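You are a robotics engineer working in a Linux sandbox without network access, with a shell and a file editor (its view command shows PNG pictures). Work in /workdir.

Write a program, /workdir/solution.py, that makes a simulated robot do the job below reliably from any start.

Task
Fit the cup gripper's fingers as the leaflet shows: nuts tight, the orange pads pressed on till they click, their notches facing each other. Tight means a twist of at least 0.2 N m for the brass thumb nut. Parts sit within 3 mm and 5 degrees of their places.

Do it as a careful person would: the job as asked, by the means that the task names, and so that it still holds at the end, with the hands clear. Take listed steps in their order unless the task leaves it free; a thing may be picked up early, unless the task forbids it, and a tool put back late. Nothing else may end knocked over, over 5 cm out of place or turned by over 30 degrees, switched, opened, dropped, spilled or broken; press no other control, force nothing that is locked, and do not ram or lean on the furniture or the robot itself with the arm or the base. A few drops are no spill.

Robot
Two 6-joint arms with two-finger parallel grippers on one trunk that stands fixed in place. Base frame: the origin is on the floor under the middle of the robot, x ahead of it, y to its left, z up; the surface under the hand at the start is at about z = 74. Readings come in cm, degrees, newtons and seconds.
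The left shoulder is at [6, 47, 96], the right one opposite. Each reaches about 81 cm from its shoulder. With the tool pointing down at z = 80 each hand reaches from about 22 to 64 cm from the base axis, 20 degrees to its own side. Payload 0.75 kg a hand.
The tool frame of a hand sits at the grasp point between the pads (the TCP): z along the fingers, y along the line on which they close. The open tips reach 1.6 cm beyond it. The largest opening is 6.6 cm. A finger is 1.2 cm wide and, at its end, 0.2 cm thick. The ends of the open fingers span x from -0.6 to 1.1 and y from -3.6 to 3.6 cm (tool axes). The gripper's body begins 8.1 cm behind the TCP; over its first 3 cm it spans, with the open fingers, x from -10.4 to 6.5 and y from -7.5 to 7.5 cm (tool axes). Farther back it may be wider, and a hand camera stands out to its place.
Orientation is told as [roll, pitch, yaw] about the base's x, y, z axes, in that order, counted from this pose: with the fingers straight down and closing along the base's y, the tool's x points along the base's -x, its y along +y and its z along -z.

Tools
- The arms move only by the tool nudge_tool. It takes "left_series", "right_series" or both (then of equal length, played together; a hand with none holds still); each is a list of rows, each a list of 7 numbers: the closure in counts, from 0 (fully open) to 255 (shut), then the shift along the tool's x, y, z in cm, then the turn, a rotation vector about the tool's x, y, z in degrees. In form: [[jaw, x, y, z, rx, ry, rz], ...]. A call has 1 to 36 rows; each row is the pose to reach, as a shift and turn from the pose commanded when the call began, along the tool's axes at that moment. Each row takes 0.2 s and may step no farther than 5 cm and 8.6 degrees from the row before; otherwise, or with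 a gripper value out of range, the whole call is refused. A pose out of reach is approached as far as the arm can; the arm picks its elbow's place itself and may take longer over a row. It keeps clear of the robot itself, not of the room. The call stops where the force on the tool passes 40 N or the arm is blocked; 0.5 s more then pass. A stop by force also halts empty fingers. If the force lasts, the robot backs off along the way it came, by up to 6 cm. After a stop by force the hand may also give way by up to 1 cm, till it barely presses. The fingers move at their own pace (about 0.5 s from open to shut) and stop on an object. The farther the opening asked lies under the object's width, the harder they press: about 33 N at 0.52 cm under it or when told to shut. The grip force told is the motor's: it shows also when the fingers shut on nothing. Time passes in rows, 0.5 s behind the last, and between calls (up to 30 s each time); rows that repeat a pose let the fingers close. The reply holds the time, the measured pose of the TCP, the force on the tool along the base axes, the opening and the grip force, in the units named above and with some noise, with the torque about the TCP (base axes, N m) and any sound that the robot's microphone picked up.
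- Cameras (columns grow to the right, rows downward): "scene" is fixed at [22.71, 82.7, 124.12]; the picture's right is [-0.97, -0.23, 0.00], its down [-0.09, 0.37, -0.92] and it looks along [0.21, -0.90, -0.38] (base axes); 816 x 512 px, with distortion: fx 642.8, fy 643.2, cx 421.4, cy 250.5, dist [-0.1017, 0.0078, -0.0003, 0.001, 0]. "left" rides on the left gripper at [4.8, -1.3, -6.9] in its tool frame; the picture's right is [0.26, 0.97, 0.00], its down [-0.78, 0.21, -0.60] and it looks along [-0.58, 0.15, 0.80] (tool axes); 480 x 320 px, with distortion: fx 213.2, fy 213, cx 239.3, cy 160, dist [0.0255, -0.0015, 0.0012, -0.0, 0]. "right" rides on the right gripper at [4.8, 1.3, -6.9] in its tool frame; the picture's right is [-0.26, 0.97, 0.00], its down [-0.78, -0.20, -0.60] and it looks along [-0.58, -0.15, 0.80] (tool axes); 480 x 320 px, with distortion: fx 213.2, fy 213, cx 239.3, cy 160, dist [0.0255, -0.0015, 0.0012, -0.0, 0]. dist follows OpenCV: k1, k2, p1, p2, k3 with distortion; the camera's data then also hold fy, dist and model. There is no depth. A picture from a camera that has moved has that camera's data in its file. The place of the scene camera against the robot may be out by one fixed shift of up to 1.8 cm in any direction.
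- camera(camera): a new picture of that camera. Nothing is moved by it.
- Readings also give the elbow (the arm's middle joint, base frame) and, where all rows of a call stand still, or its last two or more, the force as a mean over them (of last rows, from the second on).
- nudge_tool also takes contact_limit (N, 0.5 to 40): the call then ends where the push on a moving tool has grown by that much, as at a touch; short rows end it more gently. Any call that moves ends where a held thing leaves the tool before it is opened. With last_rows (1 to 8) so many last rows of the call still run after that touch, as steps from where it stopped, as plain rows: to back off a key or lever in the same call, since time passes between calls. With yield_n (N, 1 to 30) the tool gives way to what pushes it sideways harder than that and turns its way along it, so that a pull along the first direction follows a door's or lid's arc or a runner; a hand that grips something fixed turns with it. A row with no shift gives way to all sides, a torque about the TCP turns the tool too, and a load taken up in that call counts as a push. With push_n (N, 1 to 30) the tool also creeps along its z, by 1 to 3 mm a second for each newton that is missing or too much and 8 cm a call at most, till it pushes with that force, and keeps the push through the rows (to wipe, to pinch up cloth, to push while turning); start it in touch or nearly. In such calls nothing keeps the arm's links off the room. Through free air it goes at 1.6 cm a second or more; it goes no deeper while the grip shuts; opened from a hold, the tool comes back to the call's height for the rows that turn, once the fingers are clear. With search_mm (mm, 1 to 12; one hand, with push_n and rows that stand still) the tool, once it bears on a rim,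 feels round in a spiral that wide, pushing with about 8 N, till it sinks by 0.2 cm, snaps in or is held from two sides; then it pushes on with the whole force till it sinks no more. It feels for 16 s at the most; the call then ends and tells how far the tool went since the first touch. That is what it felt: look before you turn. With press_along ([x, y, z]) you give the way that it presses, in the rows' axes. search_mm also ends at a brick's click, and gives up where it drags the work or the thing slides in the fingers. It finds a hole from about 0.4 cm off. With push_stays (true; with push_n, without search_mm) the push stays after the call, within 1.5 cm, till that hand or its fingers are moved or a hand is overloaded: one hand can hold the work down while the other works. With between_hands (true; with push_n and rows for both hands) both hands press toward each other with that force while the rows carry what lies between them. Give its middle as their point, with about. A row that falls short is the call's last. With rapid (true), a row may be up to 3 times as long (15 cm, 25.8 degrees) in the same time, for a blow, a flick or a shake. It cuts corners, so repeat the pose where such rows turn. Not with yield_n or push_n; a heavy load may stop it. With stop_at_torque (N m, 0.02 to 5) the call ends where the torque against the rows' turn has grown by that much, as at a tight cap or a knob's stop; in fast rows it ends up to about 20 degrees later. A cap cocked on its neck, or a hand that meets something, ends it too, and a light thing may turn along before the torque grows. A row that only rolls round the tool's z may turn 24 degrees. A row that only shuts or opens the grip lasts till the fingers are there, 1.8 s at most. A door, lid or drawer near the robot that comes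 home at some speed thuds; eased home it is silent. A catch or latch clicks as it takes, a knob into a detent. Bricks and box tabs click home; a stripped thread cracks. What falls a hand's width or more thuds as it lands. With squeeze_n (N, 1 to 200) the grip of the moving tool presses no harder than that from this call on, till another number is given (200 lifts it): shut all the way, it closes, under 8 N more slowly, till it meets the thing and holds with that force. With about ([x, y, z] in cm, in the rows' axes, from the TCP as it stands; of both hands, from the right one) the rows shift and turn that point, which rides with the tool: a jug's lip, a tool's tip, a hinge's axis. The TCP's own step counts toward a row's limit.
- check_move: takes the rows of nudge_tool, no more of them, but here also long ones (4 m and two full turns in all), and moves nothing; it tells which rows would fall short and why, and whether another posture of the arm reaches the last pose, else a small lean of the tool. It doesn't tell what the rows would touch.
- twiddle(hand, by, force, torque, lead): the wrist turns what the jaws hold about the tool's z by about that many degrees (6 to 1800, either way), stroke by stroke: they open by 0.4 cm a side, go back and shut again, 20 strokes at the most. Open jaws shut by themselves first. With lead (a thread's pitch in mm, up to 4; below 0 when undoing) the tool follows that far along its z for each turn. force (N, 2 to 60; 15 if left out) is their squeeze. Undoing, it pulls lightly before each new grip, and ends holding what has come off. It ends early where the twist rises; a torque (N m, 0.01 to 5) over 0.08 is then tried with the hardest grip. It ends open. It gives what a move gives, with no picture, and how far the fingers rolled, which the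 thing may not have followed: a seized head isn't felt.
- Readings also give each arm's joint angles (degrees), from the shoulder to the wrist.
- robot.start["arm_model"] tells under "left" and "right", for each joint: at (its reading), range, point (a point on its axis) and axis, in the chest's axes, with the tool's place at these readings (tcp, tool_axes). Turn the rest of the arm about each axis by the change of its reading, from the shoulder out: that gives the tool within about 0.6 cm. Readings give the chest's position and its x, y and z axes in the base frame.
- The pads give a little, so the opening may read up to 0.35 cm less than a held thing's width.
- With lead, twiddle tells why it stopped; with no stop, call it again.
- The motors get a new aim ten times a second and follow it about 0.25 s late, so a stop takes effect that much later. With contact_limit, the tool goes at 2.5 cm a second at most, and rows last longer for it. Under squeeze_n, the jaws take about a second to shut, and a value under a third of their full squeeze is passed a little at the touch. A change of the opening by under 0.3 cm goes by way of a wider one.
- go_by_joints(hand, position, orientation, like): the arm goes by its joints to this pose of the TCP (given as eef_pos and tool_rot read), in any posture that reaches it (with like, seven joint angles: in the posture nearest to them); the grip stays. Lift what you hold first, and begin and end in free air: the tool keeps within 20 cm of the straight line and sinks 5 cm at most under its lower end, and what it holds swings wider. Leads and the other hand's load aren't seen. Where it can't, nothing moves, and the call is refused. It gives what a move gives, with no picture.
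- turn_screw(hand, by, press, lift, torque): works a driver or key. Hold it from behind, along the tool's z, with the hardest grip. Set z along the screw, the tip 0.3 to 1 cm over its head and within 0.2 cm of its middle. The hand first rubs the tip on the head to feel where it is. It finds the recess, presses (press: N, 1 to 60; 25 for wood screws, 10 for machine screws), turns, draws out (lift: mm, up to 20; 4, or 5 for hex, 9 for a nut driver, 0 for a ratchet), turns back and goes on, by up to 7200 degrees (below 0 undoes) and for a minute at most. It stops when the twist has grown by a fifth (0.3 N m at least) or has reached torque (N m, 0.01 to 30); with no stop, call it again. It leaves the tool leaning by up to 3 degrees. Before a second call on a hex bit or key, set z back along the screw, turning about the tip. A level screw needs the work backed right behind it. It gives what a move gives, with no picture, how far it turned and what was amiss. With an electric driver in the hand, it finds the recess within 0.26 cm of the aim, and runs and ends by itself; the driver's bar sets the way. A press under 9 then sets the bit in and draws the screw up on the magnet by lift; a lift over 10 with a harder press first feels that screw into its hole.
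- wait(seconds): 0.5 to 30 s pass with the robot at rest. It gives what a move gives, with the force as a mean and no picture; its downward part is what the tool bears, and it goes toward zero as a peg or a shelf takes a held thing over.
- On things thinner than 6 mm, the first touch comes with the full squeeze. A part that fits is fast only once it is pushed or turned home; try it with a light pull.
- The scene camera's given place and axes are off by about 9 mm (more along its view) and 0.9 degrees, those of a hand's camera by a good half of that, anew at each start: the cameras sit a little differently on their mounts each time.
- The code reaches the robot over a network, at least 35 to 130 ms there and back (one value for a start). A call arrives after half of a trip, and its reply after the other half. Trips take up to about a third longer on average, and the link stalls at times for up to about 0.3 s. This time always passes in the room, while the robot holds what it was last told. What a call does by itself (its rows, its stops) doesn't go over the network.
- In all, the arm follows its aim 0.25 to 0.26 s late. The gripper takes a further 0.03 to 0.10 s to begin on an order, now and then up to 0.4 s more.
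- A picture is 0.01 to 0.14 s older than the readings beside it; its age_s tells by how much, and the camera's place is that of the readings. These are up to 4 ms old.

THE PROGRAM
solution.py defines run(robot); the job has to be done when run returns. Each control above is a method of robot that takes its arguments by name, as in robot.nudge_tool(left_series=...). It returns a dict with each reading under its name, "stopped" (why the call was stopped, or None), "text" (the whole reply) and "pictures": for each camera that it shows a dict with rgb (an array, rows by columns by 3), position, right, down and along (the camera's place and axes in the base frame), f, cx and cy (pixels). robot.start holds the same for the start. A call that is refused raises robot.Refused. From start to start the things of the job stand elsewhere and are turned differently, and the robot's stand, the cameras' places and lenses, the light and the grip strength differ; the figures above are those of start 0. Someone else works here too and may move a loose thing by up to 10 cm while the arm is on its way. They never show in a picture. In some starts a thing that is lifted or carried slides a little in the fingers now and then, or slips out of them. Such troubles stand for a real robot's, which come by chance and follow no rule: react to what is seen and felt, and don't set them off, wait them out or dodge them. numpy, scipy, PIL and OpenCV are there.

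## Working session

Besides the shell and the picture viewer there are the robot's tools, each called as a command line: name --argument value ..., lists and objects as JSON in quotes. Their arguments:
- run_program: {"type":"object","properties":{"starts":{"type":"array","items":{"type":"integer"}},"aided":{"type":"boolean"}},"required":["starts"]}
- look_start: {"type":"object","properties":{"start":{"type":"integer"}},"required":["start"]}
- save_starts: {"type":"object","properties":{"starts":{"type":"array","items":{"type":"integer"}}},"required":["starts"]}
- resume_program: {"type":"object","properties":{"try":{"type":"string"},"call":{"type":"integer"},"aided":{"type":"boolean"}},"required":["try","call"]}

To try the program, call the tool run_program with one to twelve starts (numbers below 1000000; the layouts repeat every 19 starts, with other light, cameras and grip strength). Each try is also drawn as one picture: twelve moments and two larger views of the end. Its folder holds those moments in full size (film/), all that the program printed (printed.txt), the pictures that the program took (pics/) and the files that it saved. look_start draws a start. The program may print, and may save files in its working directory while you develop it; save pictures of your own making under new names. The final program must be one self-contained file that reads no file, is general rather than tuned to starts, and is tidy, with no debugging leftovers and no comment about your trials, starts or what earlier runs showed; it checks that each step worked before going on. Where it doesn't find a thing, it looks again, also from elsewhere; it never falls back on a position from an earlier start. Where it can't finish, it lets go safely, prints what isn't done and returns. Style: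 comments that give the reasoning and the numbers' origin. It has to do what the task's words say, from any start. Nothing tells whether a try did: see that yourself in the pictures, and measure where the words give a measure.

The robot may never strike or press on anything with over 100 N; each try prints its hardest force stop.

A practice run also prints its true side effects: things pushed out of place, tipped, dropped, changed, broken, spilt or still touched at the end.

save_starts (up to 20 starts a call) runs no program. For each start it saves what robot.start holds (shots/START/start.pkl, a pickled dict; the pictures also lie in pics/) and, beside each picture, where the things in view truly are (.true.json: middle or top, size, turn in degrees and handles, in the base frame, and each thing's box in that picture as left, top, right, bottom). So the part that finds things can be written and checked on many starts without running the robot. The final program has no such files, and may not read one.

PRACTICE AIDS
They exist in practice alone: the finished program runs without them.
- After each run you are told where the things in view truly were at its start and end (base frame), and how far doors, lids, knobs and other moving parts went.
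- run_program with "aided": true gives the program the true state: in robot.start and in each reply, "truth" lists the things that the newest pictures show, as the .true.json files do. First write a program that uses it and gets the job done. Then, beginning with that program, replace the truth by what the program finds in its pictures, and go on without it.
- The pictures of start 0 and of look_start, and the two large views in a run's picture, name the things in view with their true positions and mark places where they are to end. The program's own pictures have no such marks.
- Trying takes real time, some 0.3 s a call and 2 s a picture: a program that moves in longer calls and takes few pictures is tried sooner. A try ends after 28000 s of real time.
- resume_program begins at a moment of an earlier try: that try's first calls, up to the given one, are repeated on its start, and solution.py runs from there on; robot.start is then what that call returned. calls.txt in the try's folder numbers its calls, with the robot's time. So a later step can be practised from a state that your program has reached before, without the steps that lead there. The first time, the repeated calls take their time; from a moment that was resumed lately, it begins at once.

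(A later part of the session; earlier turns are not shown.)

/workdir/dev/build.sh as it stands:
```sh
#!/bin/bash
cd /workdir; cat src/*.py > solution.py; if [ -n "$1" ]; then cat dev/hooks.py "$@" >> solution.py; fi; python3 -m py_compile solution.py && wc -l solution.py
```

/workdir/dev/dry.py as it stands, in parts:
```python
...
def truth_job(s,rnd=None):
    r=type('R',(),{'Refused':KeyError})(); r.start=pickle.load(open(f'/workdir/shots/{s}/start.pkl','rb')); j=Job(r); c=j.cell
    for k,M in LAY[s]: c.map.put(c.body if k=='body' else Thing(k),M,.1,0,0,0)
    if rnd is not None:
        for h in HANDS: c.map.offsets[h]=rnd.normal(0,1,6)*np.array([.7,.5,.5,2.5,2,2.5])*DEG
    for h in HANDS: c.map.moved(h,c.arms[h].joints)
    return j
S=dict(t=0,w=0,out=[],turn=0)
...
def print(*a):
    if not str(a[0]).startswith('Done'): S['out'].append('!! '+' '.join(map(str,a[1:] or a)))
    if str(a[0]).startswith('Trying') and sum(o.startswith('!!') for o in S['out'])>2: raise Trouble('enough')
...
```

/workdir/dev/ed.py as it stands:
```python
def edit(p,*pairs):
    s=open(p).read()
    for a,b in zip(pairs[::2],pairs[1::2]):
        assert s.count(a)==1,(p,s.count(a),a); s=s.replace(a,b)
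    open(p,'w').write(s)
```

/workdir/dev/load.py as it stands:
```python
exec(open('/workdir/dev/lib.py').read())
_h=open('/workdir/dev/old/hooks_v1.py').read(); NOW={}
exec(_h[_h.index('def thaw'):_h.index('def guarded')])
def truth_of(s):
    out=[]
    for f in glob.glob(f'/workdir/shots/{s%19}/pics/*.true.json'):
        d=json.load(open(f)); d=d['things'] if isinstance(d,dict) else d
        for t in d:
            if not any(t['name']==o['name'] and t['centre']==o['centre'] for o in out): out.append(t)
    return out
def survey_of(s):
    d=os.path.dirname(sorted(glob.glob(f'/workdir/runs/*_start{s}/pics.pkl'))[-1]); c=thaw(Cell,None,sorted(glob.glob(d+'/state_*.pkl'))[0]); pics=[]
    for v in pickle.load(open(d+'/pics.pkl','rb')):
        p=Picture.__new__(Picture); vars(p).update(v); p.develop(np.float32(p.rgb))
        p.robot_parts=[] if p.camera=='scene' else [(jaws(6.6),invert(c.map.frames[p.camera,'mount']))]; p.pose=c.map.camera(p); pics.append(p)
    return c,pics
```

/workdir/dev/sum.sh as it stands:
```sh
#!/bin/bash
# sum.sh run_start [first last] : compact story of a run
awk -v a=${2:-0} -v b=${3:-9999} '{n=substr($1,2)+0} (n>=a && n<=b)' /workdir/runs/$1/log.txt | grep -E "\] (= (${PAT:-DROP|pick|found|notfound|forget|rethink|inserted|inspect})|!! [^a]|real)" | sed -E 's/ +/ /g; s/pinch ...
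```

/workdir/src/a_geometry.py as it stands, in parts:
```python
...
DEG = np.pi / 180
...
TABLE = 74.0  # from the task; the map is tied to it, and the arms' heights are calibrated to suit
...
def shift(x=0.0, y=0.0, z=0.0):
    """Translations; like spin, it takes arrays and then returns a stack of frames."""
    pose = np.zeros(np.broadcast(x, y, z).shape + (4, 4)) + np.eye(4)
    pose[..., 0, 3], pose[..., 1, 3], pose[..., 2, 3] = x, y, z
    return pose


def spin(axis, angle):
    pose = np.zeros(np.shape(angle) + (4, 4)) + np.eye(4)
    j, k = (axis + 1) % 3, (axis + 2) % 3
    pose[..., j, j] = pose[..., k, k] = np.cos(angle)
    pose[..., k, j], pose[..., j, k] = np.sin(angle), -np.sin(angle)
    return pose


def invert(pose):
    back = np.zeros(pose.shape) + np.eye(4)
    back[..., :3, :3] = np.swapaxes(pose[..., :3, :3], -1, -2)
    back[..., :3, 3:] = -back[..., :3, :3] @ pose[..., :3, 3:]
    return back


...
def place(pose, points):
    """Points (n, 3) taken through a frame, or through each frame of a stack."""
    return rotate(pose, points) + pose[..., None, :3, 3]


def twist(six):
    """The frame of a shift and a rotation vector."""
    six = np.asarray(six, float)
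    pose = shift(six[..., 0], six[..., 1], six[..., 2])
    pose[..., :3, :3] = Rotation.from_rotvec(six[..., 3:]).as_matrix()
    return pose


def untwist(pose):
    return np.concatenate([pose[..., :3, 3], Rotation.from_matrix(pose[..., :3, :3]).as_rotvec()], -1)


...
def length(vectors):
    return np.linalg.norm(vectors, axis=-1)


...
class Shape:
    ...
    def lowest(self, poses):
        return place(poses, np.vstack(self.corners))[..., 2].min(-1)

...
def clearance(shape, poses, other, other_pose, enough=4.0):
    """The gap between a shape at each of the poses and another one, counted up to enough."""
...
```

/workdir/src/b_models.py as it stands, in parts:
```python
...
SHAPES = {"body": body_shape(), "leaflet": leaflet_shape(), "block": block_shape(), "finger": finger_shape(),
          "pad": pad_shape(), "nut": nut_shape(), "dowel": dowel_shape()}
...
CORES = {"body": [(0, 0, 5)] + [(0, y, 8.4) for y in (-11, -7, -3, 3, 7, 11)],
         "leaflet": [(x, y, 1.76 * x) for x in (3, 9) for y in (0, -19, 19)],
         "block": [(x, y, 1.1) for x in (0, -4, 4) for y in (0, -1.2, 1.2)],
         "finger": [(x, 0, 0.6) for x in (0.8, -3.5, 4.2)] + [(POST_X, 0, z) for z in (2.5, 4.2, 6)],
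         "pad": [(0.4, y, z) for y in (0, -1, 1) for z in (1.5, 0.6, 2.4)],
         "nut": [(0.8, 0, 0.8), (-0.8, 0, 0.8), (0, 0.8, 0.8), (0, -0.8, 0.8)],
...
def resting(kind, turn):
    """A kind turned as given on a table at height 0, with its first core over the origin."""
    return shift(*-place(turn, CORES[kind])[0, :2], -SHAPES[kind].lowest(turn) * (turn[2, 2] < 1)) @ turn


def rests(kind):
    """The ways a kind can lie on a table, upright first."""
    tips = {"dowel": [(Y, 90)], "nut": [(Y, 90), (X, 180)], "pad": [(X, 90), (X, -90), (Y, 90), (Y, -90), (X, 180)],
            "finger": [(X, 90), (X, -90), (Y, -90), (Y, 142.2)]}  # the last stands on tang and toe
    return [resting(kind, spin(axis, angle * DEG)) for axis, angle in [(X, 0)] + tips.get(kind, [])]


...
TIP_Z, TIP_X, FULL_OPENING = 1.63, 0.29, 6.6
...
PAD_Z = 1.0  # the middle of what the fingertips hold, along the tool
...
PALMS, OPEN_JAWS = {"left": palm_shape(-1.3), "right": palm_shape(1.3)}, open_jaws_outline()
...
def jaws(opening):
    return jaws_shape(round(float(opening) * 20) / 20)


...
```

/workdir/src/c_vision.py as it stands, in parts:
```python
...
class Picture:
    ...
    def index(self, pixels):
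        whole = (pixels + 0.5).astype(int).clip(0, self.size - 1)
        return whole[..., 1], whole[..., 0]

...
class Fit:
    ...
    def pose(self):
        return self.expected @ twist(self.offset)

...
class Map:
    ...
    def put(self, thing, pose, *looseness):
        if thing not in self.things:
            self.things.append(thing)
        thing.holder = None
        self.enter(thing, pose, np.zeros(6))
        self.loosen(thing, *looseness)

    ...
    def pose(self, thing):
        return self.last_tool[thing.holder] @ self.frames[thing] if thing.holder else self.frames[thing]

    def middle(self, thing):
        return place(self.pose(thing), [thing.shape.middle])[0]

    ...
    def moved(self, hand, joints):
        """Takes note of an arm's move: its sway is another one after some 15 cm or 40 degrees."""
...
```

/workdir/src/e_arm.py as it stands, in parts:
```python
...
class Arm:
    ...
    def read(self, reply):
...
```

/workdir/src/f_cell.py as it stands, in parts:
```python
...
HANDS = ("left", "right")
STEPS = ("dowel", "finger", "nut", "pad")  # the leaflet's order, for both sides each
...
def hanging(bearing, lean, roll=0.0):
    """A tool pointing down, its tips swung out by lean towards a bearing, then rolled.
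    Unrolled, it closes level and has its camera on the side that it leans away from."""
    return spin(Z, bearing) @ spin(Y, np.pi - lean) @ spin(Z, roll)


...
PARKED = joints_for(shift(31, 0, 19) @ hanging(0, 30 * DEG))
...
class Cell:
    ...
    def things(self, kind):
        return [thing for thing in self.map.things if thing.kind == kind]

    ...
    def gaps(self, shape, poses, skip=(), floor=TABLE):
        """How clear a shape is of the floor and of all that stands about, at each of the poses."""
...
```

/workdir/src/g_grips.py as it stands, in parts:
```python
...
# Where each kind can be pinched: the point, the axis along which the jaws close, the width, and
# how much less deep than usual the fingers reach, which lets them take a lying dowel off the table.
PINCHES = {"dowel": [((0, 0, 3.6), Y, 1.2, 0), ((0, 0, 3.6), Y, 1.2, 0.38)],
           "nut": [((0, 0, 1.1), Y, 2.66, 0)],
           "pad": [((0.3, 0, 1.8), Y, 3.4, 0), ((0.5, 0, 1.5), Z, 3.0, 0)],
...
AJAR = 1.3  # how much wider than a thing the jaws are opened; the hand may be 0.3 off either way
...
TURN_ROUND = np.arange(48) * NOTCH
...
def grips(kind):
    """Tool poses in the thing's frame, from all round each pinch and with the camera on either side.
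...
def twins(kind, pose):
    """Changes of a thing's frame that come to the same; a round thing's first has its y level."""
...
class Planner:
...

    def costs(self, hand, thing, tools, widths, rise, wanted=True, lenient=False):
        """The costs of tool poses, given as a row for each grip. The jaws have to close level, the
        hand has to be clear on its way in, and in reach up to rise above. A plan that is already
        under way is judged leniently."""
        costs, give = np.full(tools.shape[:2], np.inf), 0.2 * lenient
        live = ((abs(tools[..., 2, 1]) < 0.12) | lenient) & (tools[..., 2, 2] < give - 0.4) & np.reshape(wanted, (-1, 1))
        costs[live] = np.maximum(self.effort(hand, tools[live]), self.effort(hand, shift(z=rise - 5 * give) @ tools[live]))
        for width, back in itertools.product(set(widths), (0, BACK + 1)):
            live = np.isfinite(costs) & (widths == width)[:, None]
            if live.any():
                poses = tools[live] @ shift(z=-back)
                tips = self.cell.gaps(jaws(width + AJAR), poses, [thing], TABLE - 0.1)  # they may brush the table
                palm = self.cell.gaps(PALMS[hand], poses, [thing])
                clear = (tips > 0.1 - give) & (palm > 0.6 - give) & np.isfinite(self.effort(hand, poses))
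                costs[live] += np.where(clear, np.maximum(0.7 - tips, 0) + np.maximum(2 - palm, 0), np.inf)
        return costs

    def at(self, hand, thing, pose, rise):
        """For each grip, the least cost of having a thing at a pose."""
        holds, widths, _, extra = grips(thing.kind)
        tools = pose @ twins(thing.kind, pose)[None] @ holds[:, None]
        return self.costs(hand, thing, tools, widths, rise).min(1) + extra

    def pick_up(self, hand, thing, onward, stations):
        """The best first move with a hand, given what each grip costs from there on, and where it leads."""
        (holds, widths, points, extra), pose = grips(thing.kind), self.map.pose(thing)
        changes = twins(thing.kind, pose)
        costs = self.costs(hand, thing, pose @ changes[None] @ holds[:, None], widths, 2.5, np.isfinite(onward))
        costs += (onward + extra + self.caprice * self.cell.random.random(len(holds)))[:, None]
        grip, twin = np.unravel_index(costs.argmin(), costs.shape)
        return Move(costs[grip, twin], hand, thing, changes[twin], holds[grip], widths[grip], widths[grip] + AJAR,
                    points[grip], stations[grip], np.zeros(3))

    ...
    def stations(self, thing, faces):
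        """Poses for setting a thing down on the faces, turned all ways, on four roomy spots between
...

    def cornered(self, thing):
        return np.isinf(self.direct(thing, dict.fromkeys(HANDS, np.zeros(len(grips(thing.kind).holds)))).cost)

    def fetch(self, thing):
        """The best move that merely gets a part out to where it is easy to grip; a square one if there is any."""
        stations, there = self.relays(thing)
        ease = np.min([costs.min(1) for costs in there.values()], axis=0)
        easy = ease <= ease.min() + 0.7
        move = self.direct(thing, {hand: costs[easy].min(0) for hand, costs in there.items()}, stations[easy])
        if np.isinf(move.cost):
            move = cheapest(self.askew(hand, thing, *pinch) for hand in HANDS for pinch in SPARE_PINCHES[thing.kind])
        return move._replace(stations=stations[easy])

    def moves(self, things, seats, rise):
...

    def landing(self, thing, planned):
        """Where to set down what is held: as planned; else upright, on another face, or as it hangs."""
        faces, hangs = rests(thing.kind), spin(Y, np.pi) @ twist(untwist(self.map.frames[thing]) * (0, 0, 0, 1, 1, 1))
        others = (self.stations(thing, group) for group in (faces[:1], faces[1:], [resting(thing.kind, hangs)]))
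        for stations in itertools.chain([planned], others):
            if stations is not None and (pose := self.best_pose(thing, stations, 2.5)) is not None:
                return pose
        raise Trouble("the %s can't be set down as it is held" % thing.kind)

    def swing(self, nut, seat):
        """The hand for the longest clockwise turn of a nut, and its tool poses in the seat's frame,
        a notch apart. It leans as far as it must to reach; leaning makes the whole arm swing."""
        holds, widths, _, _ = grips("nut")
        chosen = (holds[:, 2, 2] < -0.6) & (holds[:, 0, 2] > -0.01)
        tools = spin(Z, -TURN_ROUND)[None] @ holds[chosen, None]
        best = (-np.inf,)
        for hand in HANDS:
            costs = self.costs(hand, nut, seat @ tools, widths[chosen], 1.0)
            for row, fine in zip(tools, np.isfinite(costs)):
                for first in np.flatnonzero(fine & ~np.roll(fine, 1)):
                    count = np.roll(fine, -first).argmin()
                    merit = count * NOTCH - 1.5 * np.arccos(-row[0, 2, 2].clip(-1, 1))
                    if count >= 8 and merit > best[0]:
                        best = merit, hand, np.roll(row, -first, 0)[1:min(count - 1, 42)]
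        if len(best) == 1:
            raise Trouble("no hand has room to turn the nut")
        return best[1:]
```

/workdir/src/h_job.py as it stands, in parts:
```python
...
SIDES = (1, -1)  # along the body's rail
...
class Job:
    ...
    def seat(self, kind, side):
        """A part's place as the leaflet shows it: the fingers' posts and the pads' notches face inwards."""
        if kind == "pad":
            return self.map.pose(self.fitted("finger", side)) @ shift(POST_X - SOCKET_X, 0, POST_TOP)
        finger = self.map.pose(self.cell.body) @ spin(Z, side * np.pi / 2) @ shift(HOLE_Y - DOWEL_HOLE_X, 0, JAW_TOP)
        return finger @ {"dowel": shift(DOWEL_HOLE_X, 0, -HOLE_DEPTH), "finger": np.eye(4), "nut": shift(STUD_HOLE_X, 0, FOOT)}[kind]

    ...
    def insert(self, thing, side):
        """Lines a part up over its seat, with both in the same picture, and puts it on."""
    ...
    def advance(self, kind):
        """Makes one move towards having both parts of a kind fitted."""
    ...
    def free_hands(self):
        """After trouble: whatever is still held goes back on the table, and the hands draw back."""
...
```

```bash
cd /workdir && W=170 dev/sum.sh 032_start75 330 800; echo; W=170 dev/sum.sh 032_start76 40 140; cat dev/x10.py
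```

```text
334 found nut [32.7 -16.6 74.7] [179.9 -0.1 -11.5] TRUE [33.1, -16.9, 74.8] -86.0 180
334 pick right nut [32.7 -16.6 74.7] [179.9 -0.1 -11.5] TRUE [33.1, -16.9, 74.8] -86.0 180 cost -0.7  2.6 lean 1 st
353 pick right nut [32.2 -15.9 74.8 ] [-180. 0. 60.] TRUE [32.5, -16.2, 74.8] -14.0 180 cost -0.7  2.6 lean 1 st
372 pick right nut [32.1 -16.0 74.8 ] [-180. -0. 135.] TRUE [32.4, -16.4, 74.8] 61.0 180 cost -0.7  2.6 lean 0 st
391 pick right nut [32.0 -16.0 74.8 ] [180. -0. -105.] TRUE [32.3, -16.4, 74.8] -174.0 180 cost -0.7  2.6 lean 1 st
410 pick right nut [32.2 -15.9 74.8 ] [180. 0. 30.] TRUE [32.5, -16.3, 74.8] -38.0 180 cost -0.7  2.6 lean 1 st
429 pick right nut [32.1 -15.9 74.8 ] [180. 0. -15.] TRUE [32.4, -16.3, 74.8] -84.0 180 cost -0.7  2.6 lean 1 st
448 pick right nut [32.1 -15.9 74.8 ] [180. 0. 15.] TRUE [32.4, -16.2, 74.8] -54.0 180 cost -0.7  2.6 lean 1 st
467 pick right nut [32.1 -16.0 74.8 ] [-180. -0. -135.] TRUE [32.4, -16.3, 74.8] 157.0 180 cost -0.7  2.6 lean 2 st
488 pick right nut [32.1 -15.9 74.8 ] [180. -0. -90.] TRUE [32.4, -16.3, 74.8] -159.0 180 cost -0.7  2.6 lean 1 st
507 pick right nut [32.1 -15.9 74.8 ] [-180. -0. 165.] TRUE [32.4, -16.2, 74.8] 97.0 180 cost -0.7  2.6 lean 0 st
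526 pick right nut [32.1 -15.9 74.8 ] [180. 0. 45.] TRUE [32.4, -16.3, 74.8] -20.0 180 cost -0.7  2.6 lean 0 st
545 pick right nut [32.1 -15.8 74.8 ] [180. -0. -60.] TRUE [32.4, -16.2, 74.8] -125.0 180 cost -0.7  2.6 lean 0 st
564 pick right nut [32.1 -15.9 74.8 ] [-180. -0. 150.] TRUE [32.4, -16.3, 74.8] 86.0 180 cost -0.7  2.6 lean 1 st
574!!  the nut has slipped out
574 forget nut right [32.2 -16.0 79.9] [-179.8 -0.4 149.9]
603 found nut [34.0 -22.7 74.7] [-0. 0. -0.] TRUE [34.4, -23.0, 74.8] -41.0 0
603 pick right nut [49.2 -19.8 74.7] [-0.2 -0.5 0. ] TRUE [49.5, -20.1, 74.8] 10.0 0 cost 1.8  2.6 lean 22 SEAT
632 inserted nut [55.0 -7.7 86.7] [-0. -0. -164.9] TRUE [55.3, -8.0, 86.7] -78.0 0 [0.0 0.8 0.0]
799 pick right nut [34.1 -22.7 74.7] [-0. 0.2 -0. ] TRUE [34.4, -23.0, 74.8] -41.0 0 cost 6.0  2.6 lean 23 st

63 inserted dowel [50.4 4.4 84.6 ] [0. 0.1 -44.9] TRUE [50.3, 4.2, 84.6] 85.0 0 [0.0 0. 0.0]
63 pick right dowel [28.1 16.7 76.2] [0. -0. -0.] TRUE [28.2, 16.4, 76.2] -146.0 0 cost 2.3  1.2 lean 30 SEAT
122!!  the dowel doesn't go on
132 pick right dowel [28.5 -21.7 76.2 ] [-0. 0. 45.] TRUE [28.5, -21.8, 76.2] -26.0 0 cost 0.6  1.2 lean 7 SEAT
# stress test: each part is dropped once, somewhere between lift and seat; no tightening
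Job.tighten=lambda j,n:None
RNG=np.random.default_rng(); DROPS={'left':None,'count':collections.Counter()}
def _arm_drop(j,m):
    k=m.thing.kind
    DROPS['left']=None
    if DROPS['count'][k]<1+(RNG.random()<.15): DROPS['left']=RNG.uniform(3,55)
wrap(Job,'pick',_arm_drop)
_drive=Cell.drive
def drive(self,hand,path,**o):
    t=self.held(hand)
    if t and DROPS['left'] is not None:
        arm=self.arms[hand]; fine=resample(np.vstack([arm.joints,path]),1.0,3*DEG); P=self.map.tool(hand,np.vstack([arm.joints,fine]))[:,:3,3]
        d=np.cumsum(length(np.diff(P,axis=0)))
        if not o.get('free',True): d=d*0+1e9; DROPS['left']=None
        elif d[-1]>DROPS['left']:
            i=np.searchsorted(d,DROPS['left']); DROPS['left']=None; DROPS['count'][t.kind]+=1
            if i: _drive(self,hand,fine[:i+1][::-2][::-1])
            log('= DROP',tell(self.map,t)); arm.set_jaws(arm.opening+RNG.uniform(.4,1.0)); arm.set_jaws(0); raise Trouble('dropped on purpose')
        else: DROPS['left']-=d[-1]
    return _drive(self,hand,path,**o)
Cell.drive=drive
LIMIT=2000
```

```bash
cd /workdir && cat dev/dry.py dev/t_cover.py dev/x9.py; grep -l "nut.*TRUE.* 180 " runs/0[12]*/log.txt | head; W=150 dev/sum.sh 032_start75 225 334
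```

```text
# kinematic dry run with perfect perception: tests planner, ways and reach
exec(open('/workdir/dev/load.py').read())
LAY=pickle.load(open('/workdir/dev/layouts.pkl','rb'))
def truth_job(s,rnd=None):
    r=type('R',(),{'Refused':KeyError})(); r.start=pickle.load(open(f'/workdir/shots/{s}/start.pkl','rb')); j=Job(r); c=j.cell
    for k,M in LAY[s]: c.map.put(c.body if k=='body' else Thing(k),M,.1,0,0,0)
    if rnd is not None:
        for h in HANDS: c.map.offsets[h]=rnd.normal(0,1,6)*np.array([.7,.5,.5,2.5,2,2.5])*DEG
    for h in HANDS: c.map.moved(h,c.arms[h].joints)
    return j
S=dict(t=0,w=0,out=[],turn=0)
def follow(self,path,stride=3.0,turn=7*DEG,free=True,**o):
    n=len(resample(np.vstack([self.joints,path]),stride,turn)); S['t']+=.9+.2*n; self.stopped=None; self.joints=np.array(path)[-1]
    if 'stop_at_torque' in o:
        S['turn']+=len(path)*turn
        if S['turn']>6*2*np.pi: self.stopped='torque grew'
    self.sounds='snap'
Arm.follow=follow; Arm.relax=lambda s:None
def set_jaws(self,o): self.closure=round(255*(1-min(o/6.6,1))); self.opening=o or S['w']-.1; S['t']+=1.3
Arm.set_jaws=set_jaws
def look(self,cam):
    for t in self.map.things: t.sight=True
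Map.rethink=lambda *a:False; Cell.look=look; Cell.take_stock=lambda s:None
lean=lambda T:np.degrees(np.arccos(-T[2,2].clip(-1,1)))
_pick=Job.pick
def pick(self,m):
    S['w']=m.width; T=self.map.pose(m.thing)@m.twin@m.hold; sk=length(m.squaring)/DEG
    S['out'].append('%s:%s %.1f %.0f%s%s%s'%(m.thing.kind[0],m.hand[0],m.cost,lean(T),'v' if T[2,0]>.05 else '',' SKEW%.0f'%sk if sk>1 else '','>' if m.stations is not None else '')); _pick(self,m)
Job.pick=pick
_st=Planner.swing
def st(self,n,s):
    h,T=_st(self,n,s); S['turn']=0; S['w']=2.66; S['out'].append('[%s %.0f %d]'%(h[0],lean(T[0]),(len(T)-1)*7.5)); return h,T
Planner.swing=st
import builtins
def print(*a):
    if not str(a[0]).startswith('Done'): S['out'].append('!! '+' '.join(map(str,a[1:] or a)))
    if str(a[0]).startswith('Trying') and sum(o.startswith('!!') for o in S['out'])>2: raise Trouble('enough')
def go(j,name):
    S.update(t=0,out=[]); t0=time.time()
    try: j.work()
    except Trouble as e: print('GIVE UP',e)
    j.clear_away(); j.report(); builtins.print(name,' | '.join(S['out'])[:900],'sim %.0f cpu %.0f'%(S['t'],time.time()-t0),flush=True)
if __name__=='__main__':
    for s in map(int,sys.argv[1:]): go(truth_job(s%19,np.random.default_rng(s) if s>18 else None),s)
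# which dropped parts near the body can be fetched?
exec(open('/workdir/dev/dry.py').read().split("if __name__")[0])
print=builtins.print
kind=sys.argv[1]; N=int(sys.argv[2]); rnd=np.random.default_rng(int(sys.argv[3]) if len(sys.argv)>3 else 0); res=collections.Counter()
for i in range(N):
    s=int(rnd.integers(19)); j=truth_job(s); c=j.cell; B=c.map.pose(c.body)[:3,3]
    for h in HANDS: c.arms[h].joints=PARKED; c.map.moved(h,PARKED)
    for k in STEPS[:STEPS.index(kind)]:
        for t,side in zip(c.things(k),SIDES): c.map.put(t,j.seat(k,side),.1,0,0,0); t.side=side
    t=c.things(kind)[0]
    while 1:
        d=rnd.normal(0,1,2)*(8,10); R=rests(kind); f=1 if kind=='dowel' else int(rnd.integers(len(R))); yaw=rnd.uniform(0,360)
        P=shift(*(B+[*d,0]))@spin(Z,yaw*DEG)@R[f]
        if c.gaps(t.shape,P[None],[t],0)[0]<0: P=shift(z=.61)@P
        if c.gaps(t.shape,P[None],[t],0)[0]>0 and (P[2,3]-R[f][2,3]<74.1 or (abs(d)<(5.5,8)).all()): break
    c.map.put(t,P,.1,0,0,0); t0=time.time(); m=j.planner.fetch(t); r='ok'
    if np.isinf(m.cost): r='NONE'
    else:
        T=P@m.twin@m.hold; c.arms[m.hand].opening=m.opening
        if c.way(m.hand,c.map.joints(m.hand,T@shift(z=-BACK))) is None: r='NOWAY'
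        elif j.planner.room(m.hand,t,(shift(z=2.5)@T)[None],m.opening)[0]<.1: r='LIFT'
    res[r]+=1
    if r!='ok': print(r,s,'body',B[:2],'d',d.round(1),'face',f,'yaw %.0f'%yaw,'%.0fs'%(time.time()-t0),flush=True)
print(kind,res)
# lay parts on other faces, save close pictures, then do the job without tightening
SHOTS=[]
def lay(job,thing,face):
    pl=job.planner; keep=globals()['rests']; F=keep(thing.kind)[face]
    globals()['rests']=lambda k:[F]
    try:
        st,there=pl.relays(thing)
    finally: globals()['rests']=keep
    mv=pl.direct(thing,{h:c.min(0) for h,c in there.items()},st)
    log('= lay',thing.kind,face,'cost',mv.cost)
    if not np.isfinite(mv.cost): return False
    job.pick(mv); job.set_down(thing,st); c=job.cell; mid=job.map.middle(thing)
    for p in c.survey(c.nearest_first(mid)[0],mid[None],15,24,4):
        SHOTS.append(dict(kind=thing.kind,face=face,pic=NOW['pic'],camera=p.camera,pose=p.pose,thing=job.map.pose(thing),parts=[(NOW['opening'],p.robot_parts[0][1])],
             others=[(o.kind,job.map.pose(o)) for o in job.map.things if o is not thing],truth=NOW['truth'],sight=thing.sight,n=NOW['n']))
    pickle.dump(SHOTS,open('shots.pkl','wb')); return True
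PLANS=[[('pad',0,[1,5]),('nut',0,[1,2]),('finger',0,[1])],
       [('pad',0,[3,5]),('pad',1,[4]),('finger',0,[3]),('nut',0,[1])],
       [('pad',0,[2]),('pad',1,[3]),('finger',0,[2]),('finger',1,[4]),('nut',0,[1,2])]]
def _run(robot):
    job=Job(robot); job.cell.take_stock(); Cell.take_stock=lambda c:None; Job.tighten=lambda j,n:None
    x=job.map.middle(job.cell.body); plan=PLANS[int(round(x[0]/5))%3]
    order={k:sorted(job.cell.things(k),key=lambda t:length(job.map.middle(t)-(32,0,75))) for k in STEPS}
    for kind,i,faces in plan:
        for f in faces:
            try:
                if not lay(job,order[kind][i],f): break
            except Trouble as t:
                print('lay:',t); job.free_hands(); break
    try: job.work()
    except Trouble as t: print('Giving up',t)
    job.clear_away(); job.report()
runs/026_start22/log.txt
runs/026_start37/log.txt
243 pick right nut [32.2 -15.9 74.8 ] [-180. 0. 135.] TRUE [32.5, -16.3, 74.8] 163.0 180 cost -0.7  2.6 lean 1 st
262 pick right nut [32.1 -16.0 74.8 ] [180. -0. -90.] TRUE [32.4, -16.3, 74.8] -58.0 180 cost -0.7  2.6 lean 0 st
281 pick right nut [32.2 -16.0 74.8 ] [180. -0. -120.] TRUE [32.5, -16.4, 74.8] -88.0 180 cost -0.7  2.6 lean 2 st
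300 pick right nut [32.1 -15.9 74.8 ] [-180. -0. -165.] TRUE [32.5, -16.3, 74.8] -133.0 180 cost -0.7  2.6 lean 1 st
310!!  stopped in row 3 (right hand): the held thing left the tool; the commanded pose is now the measured one
310 forget nut right [32.1 -15.9 78.7] [180. -0.2 -165. ] TRUE [33.1, -16.9, 74.8] -86.0 180
334 found nut [32.7 -16.6 74.7] [179.9 -0.1 -11.5] TRUE [33.1, -16.9, 74.8] -86.0 180
334 pick right nut [32.7 -16.6 74.7] [179.9 -0.1 -11.5] TRUE [33.1, -16.9, 74.8] -86.0 180 cost -0.7  2.6 lean 1 st
```

```bash
cd /workdir && cat > dev/t_faces.py <<'E'
# dry run: the last part of a kind lies on a given face somewhere; does it get to its seat?
exec(open('/workdir/dev/dry.py').read().split("if __name__")[0])
kind=sys.argv[1]; N=int(sys.argv[2]); rnd=np.random.default_rng(int(sys.argv[3])); faces=list(map(int,sys.argv[4:])) or range(1,len(rests(kind)))
Job.tighten=lambda j,n:None
for f in faces:
  for i in range(N):
    s=int(rnd.integers(19)); j=truth_job(s,rnd); c=j.cell; B=c.map.pose(c.body)[:3,3]
    for h in HANDS: c.arms[h].joints=PARKED; c.map.moved(h,PARKED)
    for k in STEPS[:STEPS.index(kind)+1]:
        for t,side in list(zip(c.things(k),rnd.permutation(SIDES)))[k==kind:]: c.map.put(t,j.seat(k,side),.1,0,0,0); t.side=side; j.done.append((k,side))
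    t=c.things(kind)[0]
    while 1:
        d=rnd.uniform((-22,-25),(6,25)); R=rests(kind); yaw=rnd.uniform(0,360)
        P=shift(*(B+[*d,0]))@spin(Z,yaw*DEG)@R[f]
        if c.gaps(t.shape,P[None],[t],0)[0]>1.5 and not(abs(d)<(6,15)).all(): break
    c.map.put(t,P,.1,0,0,0); S.update(t=0,out=[]); t0=time.time(); r='LOOP'; fails=0
    for n in range(9):
        if t.side: r='ok'; break
        try:
            if fails: j.free_hands()
            j.advance(kind)
        except Trouble as e:
            S['out'].append('!'+str(e)[:30]); fails+=1; j.planner.caprice=.5*fails
            if fails>2: r='FAIL'; break
    builtins.print(r,kind,'face',f,'s',s,P[:2,3].round(),' '.join(o.split(':')[-1].replace(' ','/') for o in S['out'])[:200],'%.0fs'%(time.time()-t0),flush=True)
E
dev/build.sh; (timeout 560 python3 dev/t_faces.py pad 3 0 > /tmp/f1.txt 2>&1 &  (timeout 560 python3 dev/t_faces.py nut 2 0; timeout 300 python3 dev/t_faces.py finger 3 0) > /tmp/f2.txt 2>&1; wait); cat /tmp/f1.txt /tmp/f2.txt
```

```text
2012 solution.py
ok pad face 1 s 16 [39. 20.] l/10.1/45> l/3.2/30 13s
ok pad face 1 s 13 [28.  8.] l/15.5/8> r/12.2/45> r/4.9/30 33s
ok pad face 1 s 7 [33. -5.] l/11.0/45> r/3.5/30 13s
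ok pad face 2 s 15 [42. 12.] l/10.6/45> l/3.7/30 12s
ok pad face 2 s 7 [ 45. -10.] r/10.8/45v> l/3.0/30 10s
ok pad face 2 s 2 [25. 14.] l/12.5/45> r/5.0/30 17s
ok pad face 3 s 12 [35.  6.] l/4.5/37 1s
ok pad face 3 s 7 [ 59. -15.] r/16.4/22> r/9.9/45> l/2.3/37v 28s
ok pad face 3 s 7 [60. 26.] l/9.7/7v> l/4.3/37 14s
ok pad face 4 s 3 [ 37. -19.] r/6.3/0> r/3.1/30 17s
ok pad face 4 s 11 [ 55. -30.] r/6.8/15v> r/3.0/30 18s
ok pad face 4 s 14 [39. 15.] l/6.3/0> r/3.0/30 14s
ok pad face 5 s 12 [32. 17.] l/10.9/45> r/3.3/30 18s
ok pad face 5 s 1 [51. 37.] l/14.4/8v> r/10.8/45> l/3.2/30 32s
ok pad face 5 s 9 [32. 20.] l/12.0/45v> r/3.9/37 16s
ok nut face 1 s 16 [ 53. -13.] r/-0.9/33v/SKEW6> r/7.2/0> l/3.9/30 18s
ok nut face 1 s 0 [ 39. -19.] r/3.7/30 0s
LOOP nut face 2 s 16 [35. 20.] l/-0.7/0> l/-0.7/1> l/-0.7/0> l/-0.7/1> l/-0.7/3> l/-0.7/0> l/-0.7/1> l/-0.7/0> l/-0.7/1> 81s
LOOP nut face 2 s 6 [ 51. -12.] r/-0.7/7v> l/-0.7/1> l/-0.7/0> l/-0.7/1> l/-0.7/0> l/-0.7/0> r/-0.7/2> r/-0.7/1> r/-0.7/0> 100s
ok finger face 1 s 16 [ 35. -15.] l/4.3/30 0s
ok finger face 1 s 0 [31. 16.] l/6.5/7> l/3.0/30 10s
ok finger face 1 s 6 [ 52. -11.] r/10.3/38> l/3.4/53v 10s
ok finger face 2 s 5 [33.  6.] l/7.8/37> r/1.3/30v 9s
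ok finger face 2 s 15 [ 53. -24.] r/9.0/45> l/1.5/15v 12s
ok finger face 2 s 0 [ 54. -20.] r/-1.2/11> l/11.8/15> r/8.2/30> l/1.5/15v 53s
ok finger face 3 s 7 [39. 21.] l/3.5/53v 0s
ok finger face 3 s 6 [ 49. -12.] r/7.0/7> r/3.7/30 8s
ok finger face 3 s 14 [ 60. -28.] r/7.2/7> l/3.8/30 10s
LOOP finger face 4 s 11 [31. -8.] r/0.1/0> r/0.1/0> r/0.1/0> r/0.1/0> r/0.1/0> r/0.1/0> r/0.1/0> r/0.1/0> r/0.1/0> 154s
```

```bash
cd /workdir && pkill -f t_faces; python3 - <<'E'
import sys; sys.path.insert(0,'dev')
from ed import edit
edit('src/g_grips.py',
'''# how much less deep than usual the fingers reach, which lets them take a lying dowel off the table.''',
'''# how much less deep than usual the fingers reach, which lets them take a lying dowel or an upturned
# nut off the table.''',
'''"nut": [((0, 0, 1.1), Y, 2.66, 0)],''','''"nut": [((0, 0, 1.1), Y, 2.66, 0), ((0, 0, 0.8), Y, 2.66, 0.2)],''',
'''    def costs(self, hand, thing, tools, widths, rise, wanted=True, lenient=False):
        """The costs of tool poses, given as a row for each grip. The jaws have to close level, the
        hand has to be clear on its way in, and in reach up to rise above. A plan that is already
        under way is judged leniently."""
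''','''    def costs(self, hand, thing, tools, widths, rise, wanted=True, slope=0.0, lenient=False):
        """The costs of tool poses, given as a row for each grip. The jaws have to close level but for
        the slope, the hand has to be clear on its way in, and in reach up to rise above. A plan that
        is already under way is judged leniently."""
''',
'''((abs(tools[..., 2, 1]) < 0.12) | lenient)''','''((abs(tools[..., 2, 1]) < 0.12 + slope) | lenient)''',
'''        costs = self.costs(hand, thing, pose @ changes[None] @ holds[:, None], widths, 2.5, np.isfinite(onward))
''','''        slope = length(np.sort(abs((pose @ changes[0])[2, :3]))[:2])  # a part that leans is gripped as it lies
        costs = self.costs(hand, thing, pose @ changes[None] @ holds[:, None], widths, 2.5, np.isfinite(onward), slope)
''',
'''        holds, widths, _, _ = grips("nut")
        chosen = (holds[:, 2, 2] < -0.6) & (holds[:, 0, 2] > -0.01)''','''        holds, widths, _, extra = grips("nut")
        chosen = (holds[:, 2, 2] < -0.6) & (holds[:, 0, 2] > -0.01) & (extra == 0)''')
E
dev/build.sh; (timeout 400 python3 dev/t_faces.py nut 7 1 > /tmp/f1.txt 2>&1 &  timeout 400 python3 dev/t_faces.py finger 6 1 4 > /tmp/f2.txt 2>&1; wait); cat /tmp/f1.txt /tmp/f2.txt
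```

```text
2014 solution.py
ok nut face 1 s 8 [ 45. -13.] r/7.3/0> r/3.5/30 10s
ok nut face 1 s 0 [ 55. -25.] r/4.0/30 1s
ok nut face 1 s 16 [38. 17.] l/4.5/30 1s
ok nut face 1 s 9 [ 56. -20.] r/8.0/8> l/3.4/30 21s
ok nut face 1 s 6 [ 57. -14.] r/-0.8/20/SKEW9> l/4.5/30 14s
ok nut face 1 s 14 [51.  8.] l/8.6/23> r/3.4/30 11s
ok nut face 1 s 18 [44. -0.] l/3.7/30 1s
ok nut face 2 s 2 [25. -3.] l/13.3/45> r/3.9/30 21s
ok nut face 2 s 5 [ 41. -17.] r/12.2/45> r/3.5/30 12s
ok nut face 2 s 18 [38. 23.] l/12.1/45> l/3.5/30 15s
ok nut face 2 s 14 [ 40. -28.] r/12.1/45> r/3.5/30 15s
ok nut face 2 s 6 [ 40. -16.] r/12.6/45> r/3.5/30 13s
ok nut face 2 s 8 [ 41. -16.] r/12.1/45> l/3.5/30 12s
ok nut face 2 s 10 [28.  9.] r/12.5/45> l/3.5/30 16s
LOOP finger face 4 s 8 [ 45. -12.] r/0.3/0> r/0.0/0> r/0.0/0> r/0.0/0> r/0.0/0> r/0.0/0> r/0.0/0> r/0.0/0> r/0.0/0> 147s
LOOP finger face 4 s 14 [33.  0.] r/0.0/0> r/0.0/0> r/0.0/0> r/0.0/0> r/0.0/0> r/0.0/0> r/0.0/0> r/0.0/0> r/0.0/0> 155s
```

```bash
cd /workdir && python3 - <<'E'
import sys; sys.path.insert(0,'dev')
from ed import edit
edit('src/g_grips.py',
'''    def costs(self, hand, thing, tools, widths, rise, wanted=True, slope=0.0, lenient=False):
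        """The costs of tool poses, given as a row for each grip. The jaws have to close level but for
        the slope, the hand has to be clear on its way in, and in reach up to rise above. A plan that
        is already under way is judged leniently."""
''','''    def costs(self, hand, thing, tools, widths, rise, wanted=True, lenient=False):
        """The costs of tool poses, given as a row for each grip. The jaws have to close level, the
        hand has to be clear on its way in, and in reach up to rise above. A plan that is already
        under way is judged leniently."""
''',
'''((abs(tools[..., 2, 1]) < 0.12 + slope) | lenient)''','''((abs(tools[..., 2, 1]) < 0.12) | lenient)''',
'''        slope = length(np.sort(abs((pose @ changes[0])[2, :3]))[:2])  # a part that leans is gripped as it lies
        costs = self.costs(hand, thing, pose @ changes[None] @ holds[:, None], widths, 2.5, np.isfinite(onward), slope)
''','''        costs = self.costs(hand, thing, pose @ changes[None] @ holds[:, None], widths, 2.5, np.isfinite(onward))
''',
'''        """The best move that merely gets a part out to where it is easy to grip; a square one if there is any."""
''','''        """The best move that merely gets a part out to where it is easy to grip; a square one if there is any.
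        No grip turns a finger off its tang and toe, so it is set down aslant: at 20 degrees it tips over."""
''',
'''        return move._replace(stations=stations[easy])
''','''        if thing.kind == "finger" and self.map.pose(thing)[2, 2] < -0.6 and np.isfinite(move.cost):
            aslant = hanging(0, 0) @ spin(X, 35 * DEG) @ invert(move.hold)
            return move._replace(stations=self.stations(thing, [resting("finger", aslant)]))
        return move._replace(stations=stations[easy])
''')
edit('src/b_models.py','''    """A kind turned as given on a table at height 0, with its first core over the origin."""
    return shift(*-place(turn, CORES[kind])[0, :2], -SHAPES[kind].lowest(turn) * (turn[2, 2] < 1)) @ turn
''','''    """A kind turned like the given frame on a table at height 0, with its first core over the origin."""
    turn = shift(*-turn[:3, 3]) @ turn
    return shift(*-place(turn, CORES[kind])[0, :2], -SHAPES[kind].lowest(turn) * (turn[2, 2] < 1)) @ turn
''')
edit('src/g_grips.py','''spin(Y, np.pi) @ twist(untwist(self.map.frames[thing]) * (0, 0, 0, 1, 1, 1))''','''hanging(0, 0) @ self.map.frames[thing]''')
edit('dev/t_faces.py','''Job.tighten=lambda j,n:None
''','''Job.tighten=lambda j,n:None
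_lg=Job.let_go
def lg(j,t,pose,*a):
    _lg(j,t,pose,*a)
    if t.kind=='finger' and abs(pose[2,1])>.3 and abs(pose[2,1])<.9:
        S['out'].append('tips(%.2f,%.2f,%.2f)'%tuple(pose[2,:3])); j.map.put(t,shift(*j.map.middle(t)[:2],TABLE)@spin(Z,rnd.uniform(0,6))@rests('finger')[1 if pose[2,1]>0 else 2],.1,0,0,0)
Job.let_go=lg
''')
E
dev/build.sh; (timeout 300 python3 dev/t_faces.py dowel 14 2 > /tmp/f1.txt 2>&1 &  timeout 300 python3 dev/t_faces.py finger 6 1 4 > /tmp/f2.txt 2>&1; wait); cat /tmp/f1.txt /tmp/f2.txt
```

```text
2018 solution.py
ok dowel face 1 s 15 [31.  8.] l/-0.5/0> l/-0.5/0> l/7.0/30 22s
ok dowel face 1 s 5 [ 38. -15.] r/5.0/30 1s
ok dowel face 1 s 11 [ 36. -35.] r/5.0/30 3s
ok dowel face 1 s 9 [37.  2.] l/6.0/30 4s
ok dowel face 1 s 12 [26. 28.] l/5.0/30 5s
ok dowel face 1 s 18 [34. 25.] l/5.2/30 0s
ok dowel face 1 s 9 [37.  2.] r/-0.5/1> r/7.1/37 17s
ok dowel face 1 s 16 [42. 25.] l/5.9/30 3s
LOOP dowel face 1 s 1 [32. 17.] l/-0.5/4v> l/-0.5/1> l/-0.5/0> l/-0.5/0> l/-0.5/2> l/-0.5/1> l/-0.5/1> l/-0.5/1> l/-0.5/1/SKEW2> 100s
ok dowel face 1 s 7 [ 51. -16.] r/5.1/30 1s
ok dowel face 1 s 18 [ 55. -15.] r/5.7/30 1s
ok dowel face 1 s 6 [40. -2.] l/5.1/30 1s
ok dowel face 1 s 8 [ 45. -12.] r/6.2/30 3s
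ok dowel face 1 s 2 [38. 10.] l/5.0/30 1s
ok finger face 4 s 8 [ 45. -12.] r/0.3/0> tips(-0.50,-0.57,-0.65) r/7.7/23v> r/3.4/30 23s
ok finger face 4 s 14 [ 46. -29.] r/0.1/0> tips(-0.50,0.57,-0.65) r/10.6/7> r/7.0/38> r/0.8/23v 35s
ok finger face 4 s 4 [36. -6.] r/0.0/0> tips(-0.50,0.57,-0.65) r/12.3/22> r/7.6/38> l/1.4/30v 36s
ok finger face 4 s 1 [25. 30.] l/0.7/15v> tips(-0.65,-0.57,-0.50) r/10.0/0> r/6.9/37> l/0.7/15 28s
ok finger face 4 s 14 [ 39. -18.] r/0.1/0> tips(-0.50,-0.57,-0.65) r/4.7/30 17s
ok finger face 4 s 16 [39. 27.] l/0.1/0> tips(-0.50,-0.57,-0.65) r/3.4/30 17s
```

```bash
cd /workdir && cat > /tmp/d1.py <<'E'
exec(open('/workdir/dev/dry.py').read().split("if __name__")[0])
print=builtins.print; np.set_printoptions(precision=2,suppress=True,linewidth=200)
j=truth_job(1,np.random.default_rng(0)); c=j.cell; t=c.things('dowel')[0]
for h in HANDS: c.arms[h].joints=PARKED; c.map.moved(h,PARKED)
for x in c.map.things: print(x.kind,c.map.middle(x))
holds,widths,points,extra=grips('dowel'); print(len(holds), collections.Counter(extra))
st=j.planner.stations(t,rests('dowel')[1:]); print(len(st))
for P in st:
    c.map.put(t,P,.1,0,0,0); print(c.map.middle(t)[:2],P[:2,2],[int(np.isfinite(j.planner.at(h,t,P,2.5)).sum()) for h in HANDS],end=' | ') if abs(P[0,2])>.99 or abs(P[1,2])>.99 else None
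P=st[0]; T=P@twins('dowel',P)[0]@holds; print(); print(np.c_[np.degrees(np.arccos(-T[:,2,2])),jaws(1.2+AJAR).lowest(T)-TABLE,extra][(T[:,2,2]<-.4)&(extra>0)][:18].T)
E
python3 /tmp/d1.py
```

```text
dowel [42.4 -2.5 76.2]
finger [34.4 -1.5 78. ]
dowel [32.6 32.9 76.2]
finger [54.6 -3.7 78. ]
nut [54.9 21.1 74.8]
pad [ 43.3 -19.6  75.5]
nut [36.9 28.3 74.8]
pad [27.6  3.  75.5]
block [41.8 34.5 75.1]
body [45.3  13.   80.65]
leaflet [70.82 14.84 87.4 ]
120 Counter({np.float64(0.0): 78, np.float64(0.76): 42})
48
[ 24.8 -14.5] [1. 0.] [0, 16] | [ 24.8 -14.5] [0. 1.] [0, 0] | [ 24.8 -14.5] [-1.  0.] [0, 16] | [ 24.8 -14.5] [-0. -1.] [0, 0] | [ 30.8 -16. ] [1. 0.] [0, 10] | [ 30.8 -16. ] [0. 1.] [8, 10] | [ 30.8 -16. ] [-1.  0.] [0, 10] | [ 30.8 -16. ] [-0. -1.] [8, 10] | [23.3 18.5] [1. 0.] [12, 0] | [23.3 18.5] [0. 1.] [0, 0] | [23.3 18.5] [-1.  0.] [12, 0] | [23.3 18.5] [-0. -1.] [0, 0] | [ 23.3 -20.5] [1. 0.] [0, 14] | [ 23.3 -20.5] [0. 1.] [0, 0] | [ 23.3 -20.5] [-1.  0.] [0, 14] | [ 23.3 -20.5] [-0. -1.] [0, 0] | 
[[60.   52.5  45.   37.5  30.   22.5  60.   52.5  45.   37.5  30.   22.5 ]
 [ 0.05  0.06  0.07  0.1   0.13  0.18  0.04  0.05  0.07  0.09  0.13  0.17]
 [ 0.76  0.76  0.76  0.76  0.76  0.76  0.76  0.76  0.76  0.76  0.76  0.76]]
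```

```bash
cd /workdir && python3 - <<'E'
import sys; sys.path.insert(0,'dev')
from ed import edit
edit('src/g_grips.py',
'''    def landing(self, thing, planned):
        """Where to set down what is held: as planned; else upright, on another face, or as it hangs."""
        faces, hangs = rests(thing.kind), hanging(0, 0) @ self.map.frames[thing]
        others = (self.stations(thing, group) for group in (faces[:1], faces[1:], [resting(thing.kind, hangs)]))
        for stations in itertools.chain([planned], others):
''','''    def handy(self, thing, face):
        """The stations on a face from which a thing is easiest to pick up again."""
        stations = self.stations(thing, [face])
        ease = np.array([min(self.at(hand, thing, pose, 2.5).min() for hand in HANDS) for pose in stations])
        return stations[ease <= ease.min() + 1]

    def landing(self, thing, planned):
        """Where to set down what is held: as planned; else upright, on another face, or as it hangs.
        Poses that make the next grip easy come first."""
        faces, hangs = rests(thing.kind), resting(thing.kind, hanging(0, 0) @ self.map.frames[thing])
        handy = (np.vstack([self.handy(thing, face) for face in group]) for group in (faces[:1], faces[1:]))
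        others = (self.stations(thing, group) for group in (faces, [hangs]))
        for stations in itertools.chain([planned], handy, others):
''')
E
dev/build.sh; (timeout 500 python3 dev/t_faces.py dowel 40 2 > /tmp/f1.txt 2>&1 &  timeout 500 python3 dev/t_faces.py dowel 40 3 > /tmp/f2.txt 2>&1; wait); cat /tmp/f1.txt /tmp/f2.txt | grep -E "> |LOOP|FAIL|!|Error"; cat /tmp/f1.txt /tmp/f2.txt | wc -l
```

```text
2026 solution.py
ok dowel face 1 s 15 [31.  8.] l/-0.5/0> l/-0.5/1> l/7.0/30 32s
ok dowel face 1 s 9 [37.  2.] r/-0.5/1> r/7.1/37 26s
LOOP dowel face 1 s 1 [32. 17.] l/-0.5/4v> l/-0.5/1> l/-0.5/0> l/-0.5/0> l/-0.5/2> l/-0.5/1> l/-0.5/1> l/-0.5/1> l/-0.5/1/SKEW2> 142s
ok dowel face 1 s 12 [ 47. -19.] r/-0.5/0> r/6.4/30 30s
ok dowel face 1 s 7 [ 49. -22.] r/-0.5/1> l/5.7/30 13s
LOOP dowel face 1 s 1 [27. 15.] l/-0.4/6v> l/-0.5/0> l/-0.5/2> l/-0.5/0> l/-0.5/1> l/-0.5/2> l/-0.5/0> l/-0.5/1> l/5.3/30 121s
ok dowel face 1 s 4 [31. 18.] l/-0.5/1> l/5.9/30 12s
ok dowel face 1 s 10 [53.  7.] l/0.0/12v/SKEW21> l/5.4/30 12s
ok dowel face 1 s 1 [48. -8.] r/-0.1/3/SKEW5> r/10.6/30v 15s
ok dowel face 1 s 12 [33.  5.] r/-0.5/0> l/5.8/30 34s
ok dowel face 1 s 1 [34. 20.] l/-0.5/0> l/-0.5/2> l/5.3/30 38s
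ok dowel face 1 s 1 [26.  6.] r/-0.4/12> l/6.6/30 18s
ok dowel face 1 s 13 [ 26. -21.] r/-0.2/6/SKEW8> l/5.4/30 17s
ok dowel face 1 s 15 [ 38. -12.] r/-0.5/1> l/6.4/30 18s
ok dowel face 1 s 4 [ 44. -15.] r/10.5/45> l/0.0/0 5s
ok dowel face 1 s 11 [ 57. -36.] r/-0.5/0> r/5.7/30 18s
ok dowel face 1 s 10 [31. -8.] l/-0.5/1> l/7.2/30 29s
ok dowel face 1 s 16 [35. 20.] l/-0.5/1> r/6.8/30 17s
ok dowel face 1 s 13 [ 24. -18.] r/-0.2/9/SKEW3> l/5.5/30 15s
ok dowel face 1 s 12 [27. 30.] l/-0.5/2> r/5.3/30 22s
ok dowel face 1 s 3 [ 51. -22.] r/-0.5/1> l/6.8/30 17s
74
```

```bash
cd /workdir && cat > /tmp/d1.py <<'E'
exec(open('/workdir/dev/dry.py').read().split("if __name__")[0])
print=builtins.print; np.set_printoptions(precision=2,suppress=True,linewidth=200)
j=truth_job(1,np.random.default_rng(0)); c=j.cell; t,o=c.things('dowel'); pl=j.planner
for h in HANDS: c.arms[h].joints=PARKED; c.map.moved(h,PARKED)
c.map.put(o,j.seat('dowel',1),.1,0,0,0); o.side=1; j.done.append(('dowel',1))
c.map.put(t,shift(32,17,74)@spin(Z,1.5)@rests('dowel')[1],.1,0,0,0)
for i in range(4):
    P=c.map.pose(t); print(c.map.middle(t),P[:3,2],'cornered',pl.cornered(t),[pl.at(h,t,P,2.5).min() for h in HANDS])
    S['out']=[]; j.advance('dowel'); print(S['out'])
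    if t.side: break
holds,widths,points,extra=grips('dowel')
fr=shift(0,0,3.6)@spin(Y,TURN_ROUND)@shift(-TIP_X,0,-PAD_Z-.38)
print(np.array([clearance(s,fr,SHAPES['dowel'],np.eye(4)) for s in (jaws(2.2),PALMS['left'])]))
E
python3 /tmp/d1.py
```

```text
[32.   17.   74.59] [0.07 1.   0.  ] cornered False [np.float64(1.8724565854905608), np.float64(3.7554140211181615)]
['d:l 5.2 30']
[[0.41 0.35 0.29 0.24 0.26 0.27 0.28 0.28 0.27 0.27 0.28 0.28 0.27 0.25 0.25 0.3  0.36 0.42 0.43 0.42 0.39 0.36 0.32 0.31 0.35 0.3  0.34 0.37 0.39 0.41 0.42 0.42 0.37 0.31 0.26 0.25 0.26 0.27 0.27
  0.27 0.26 0.27 0.27 0.27 0.25 0.25 0.29 0.35]
 [4.   4.   4.   4.   4.   4.   4.   4.   3.96 4.   4.   3.79 4.   3.51 3.53 3.9  3.61 3.89 4.   4.   4.   4.   4.   4.   4.   4.   4.   4.   4.   4.   4.   4.   4.   4.   4.   4.   4.   4.   4.
  3.86 3.73 4.   3.54 3.65 4.   4.   4.   4.  ]]
```

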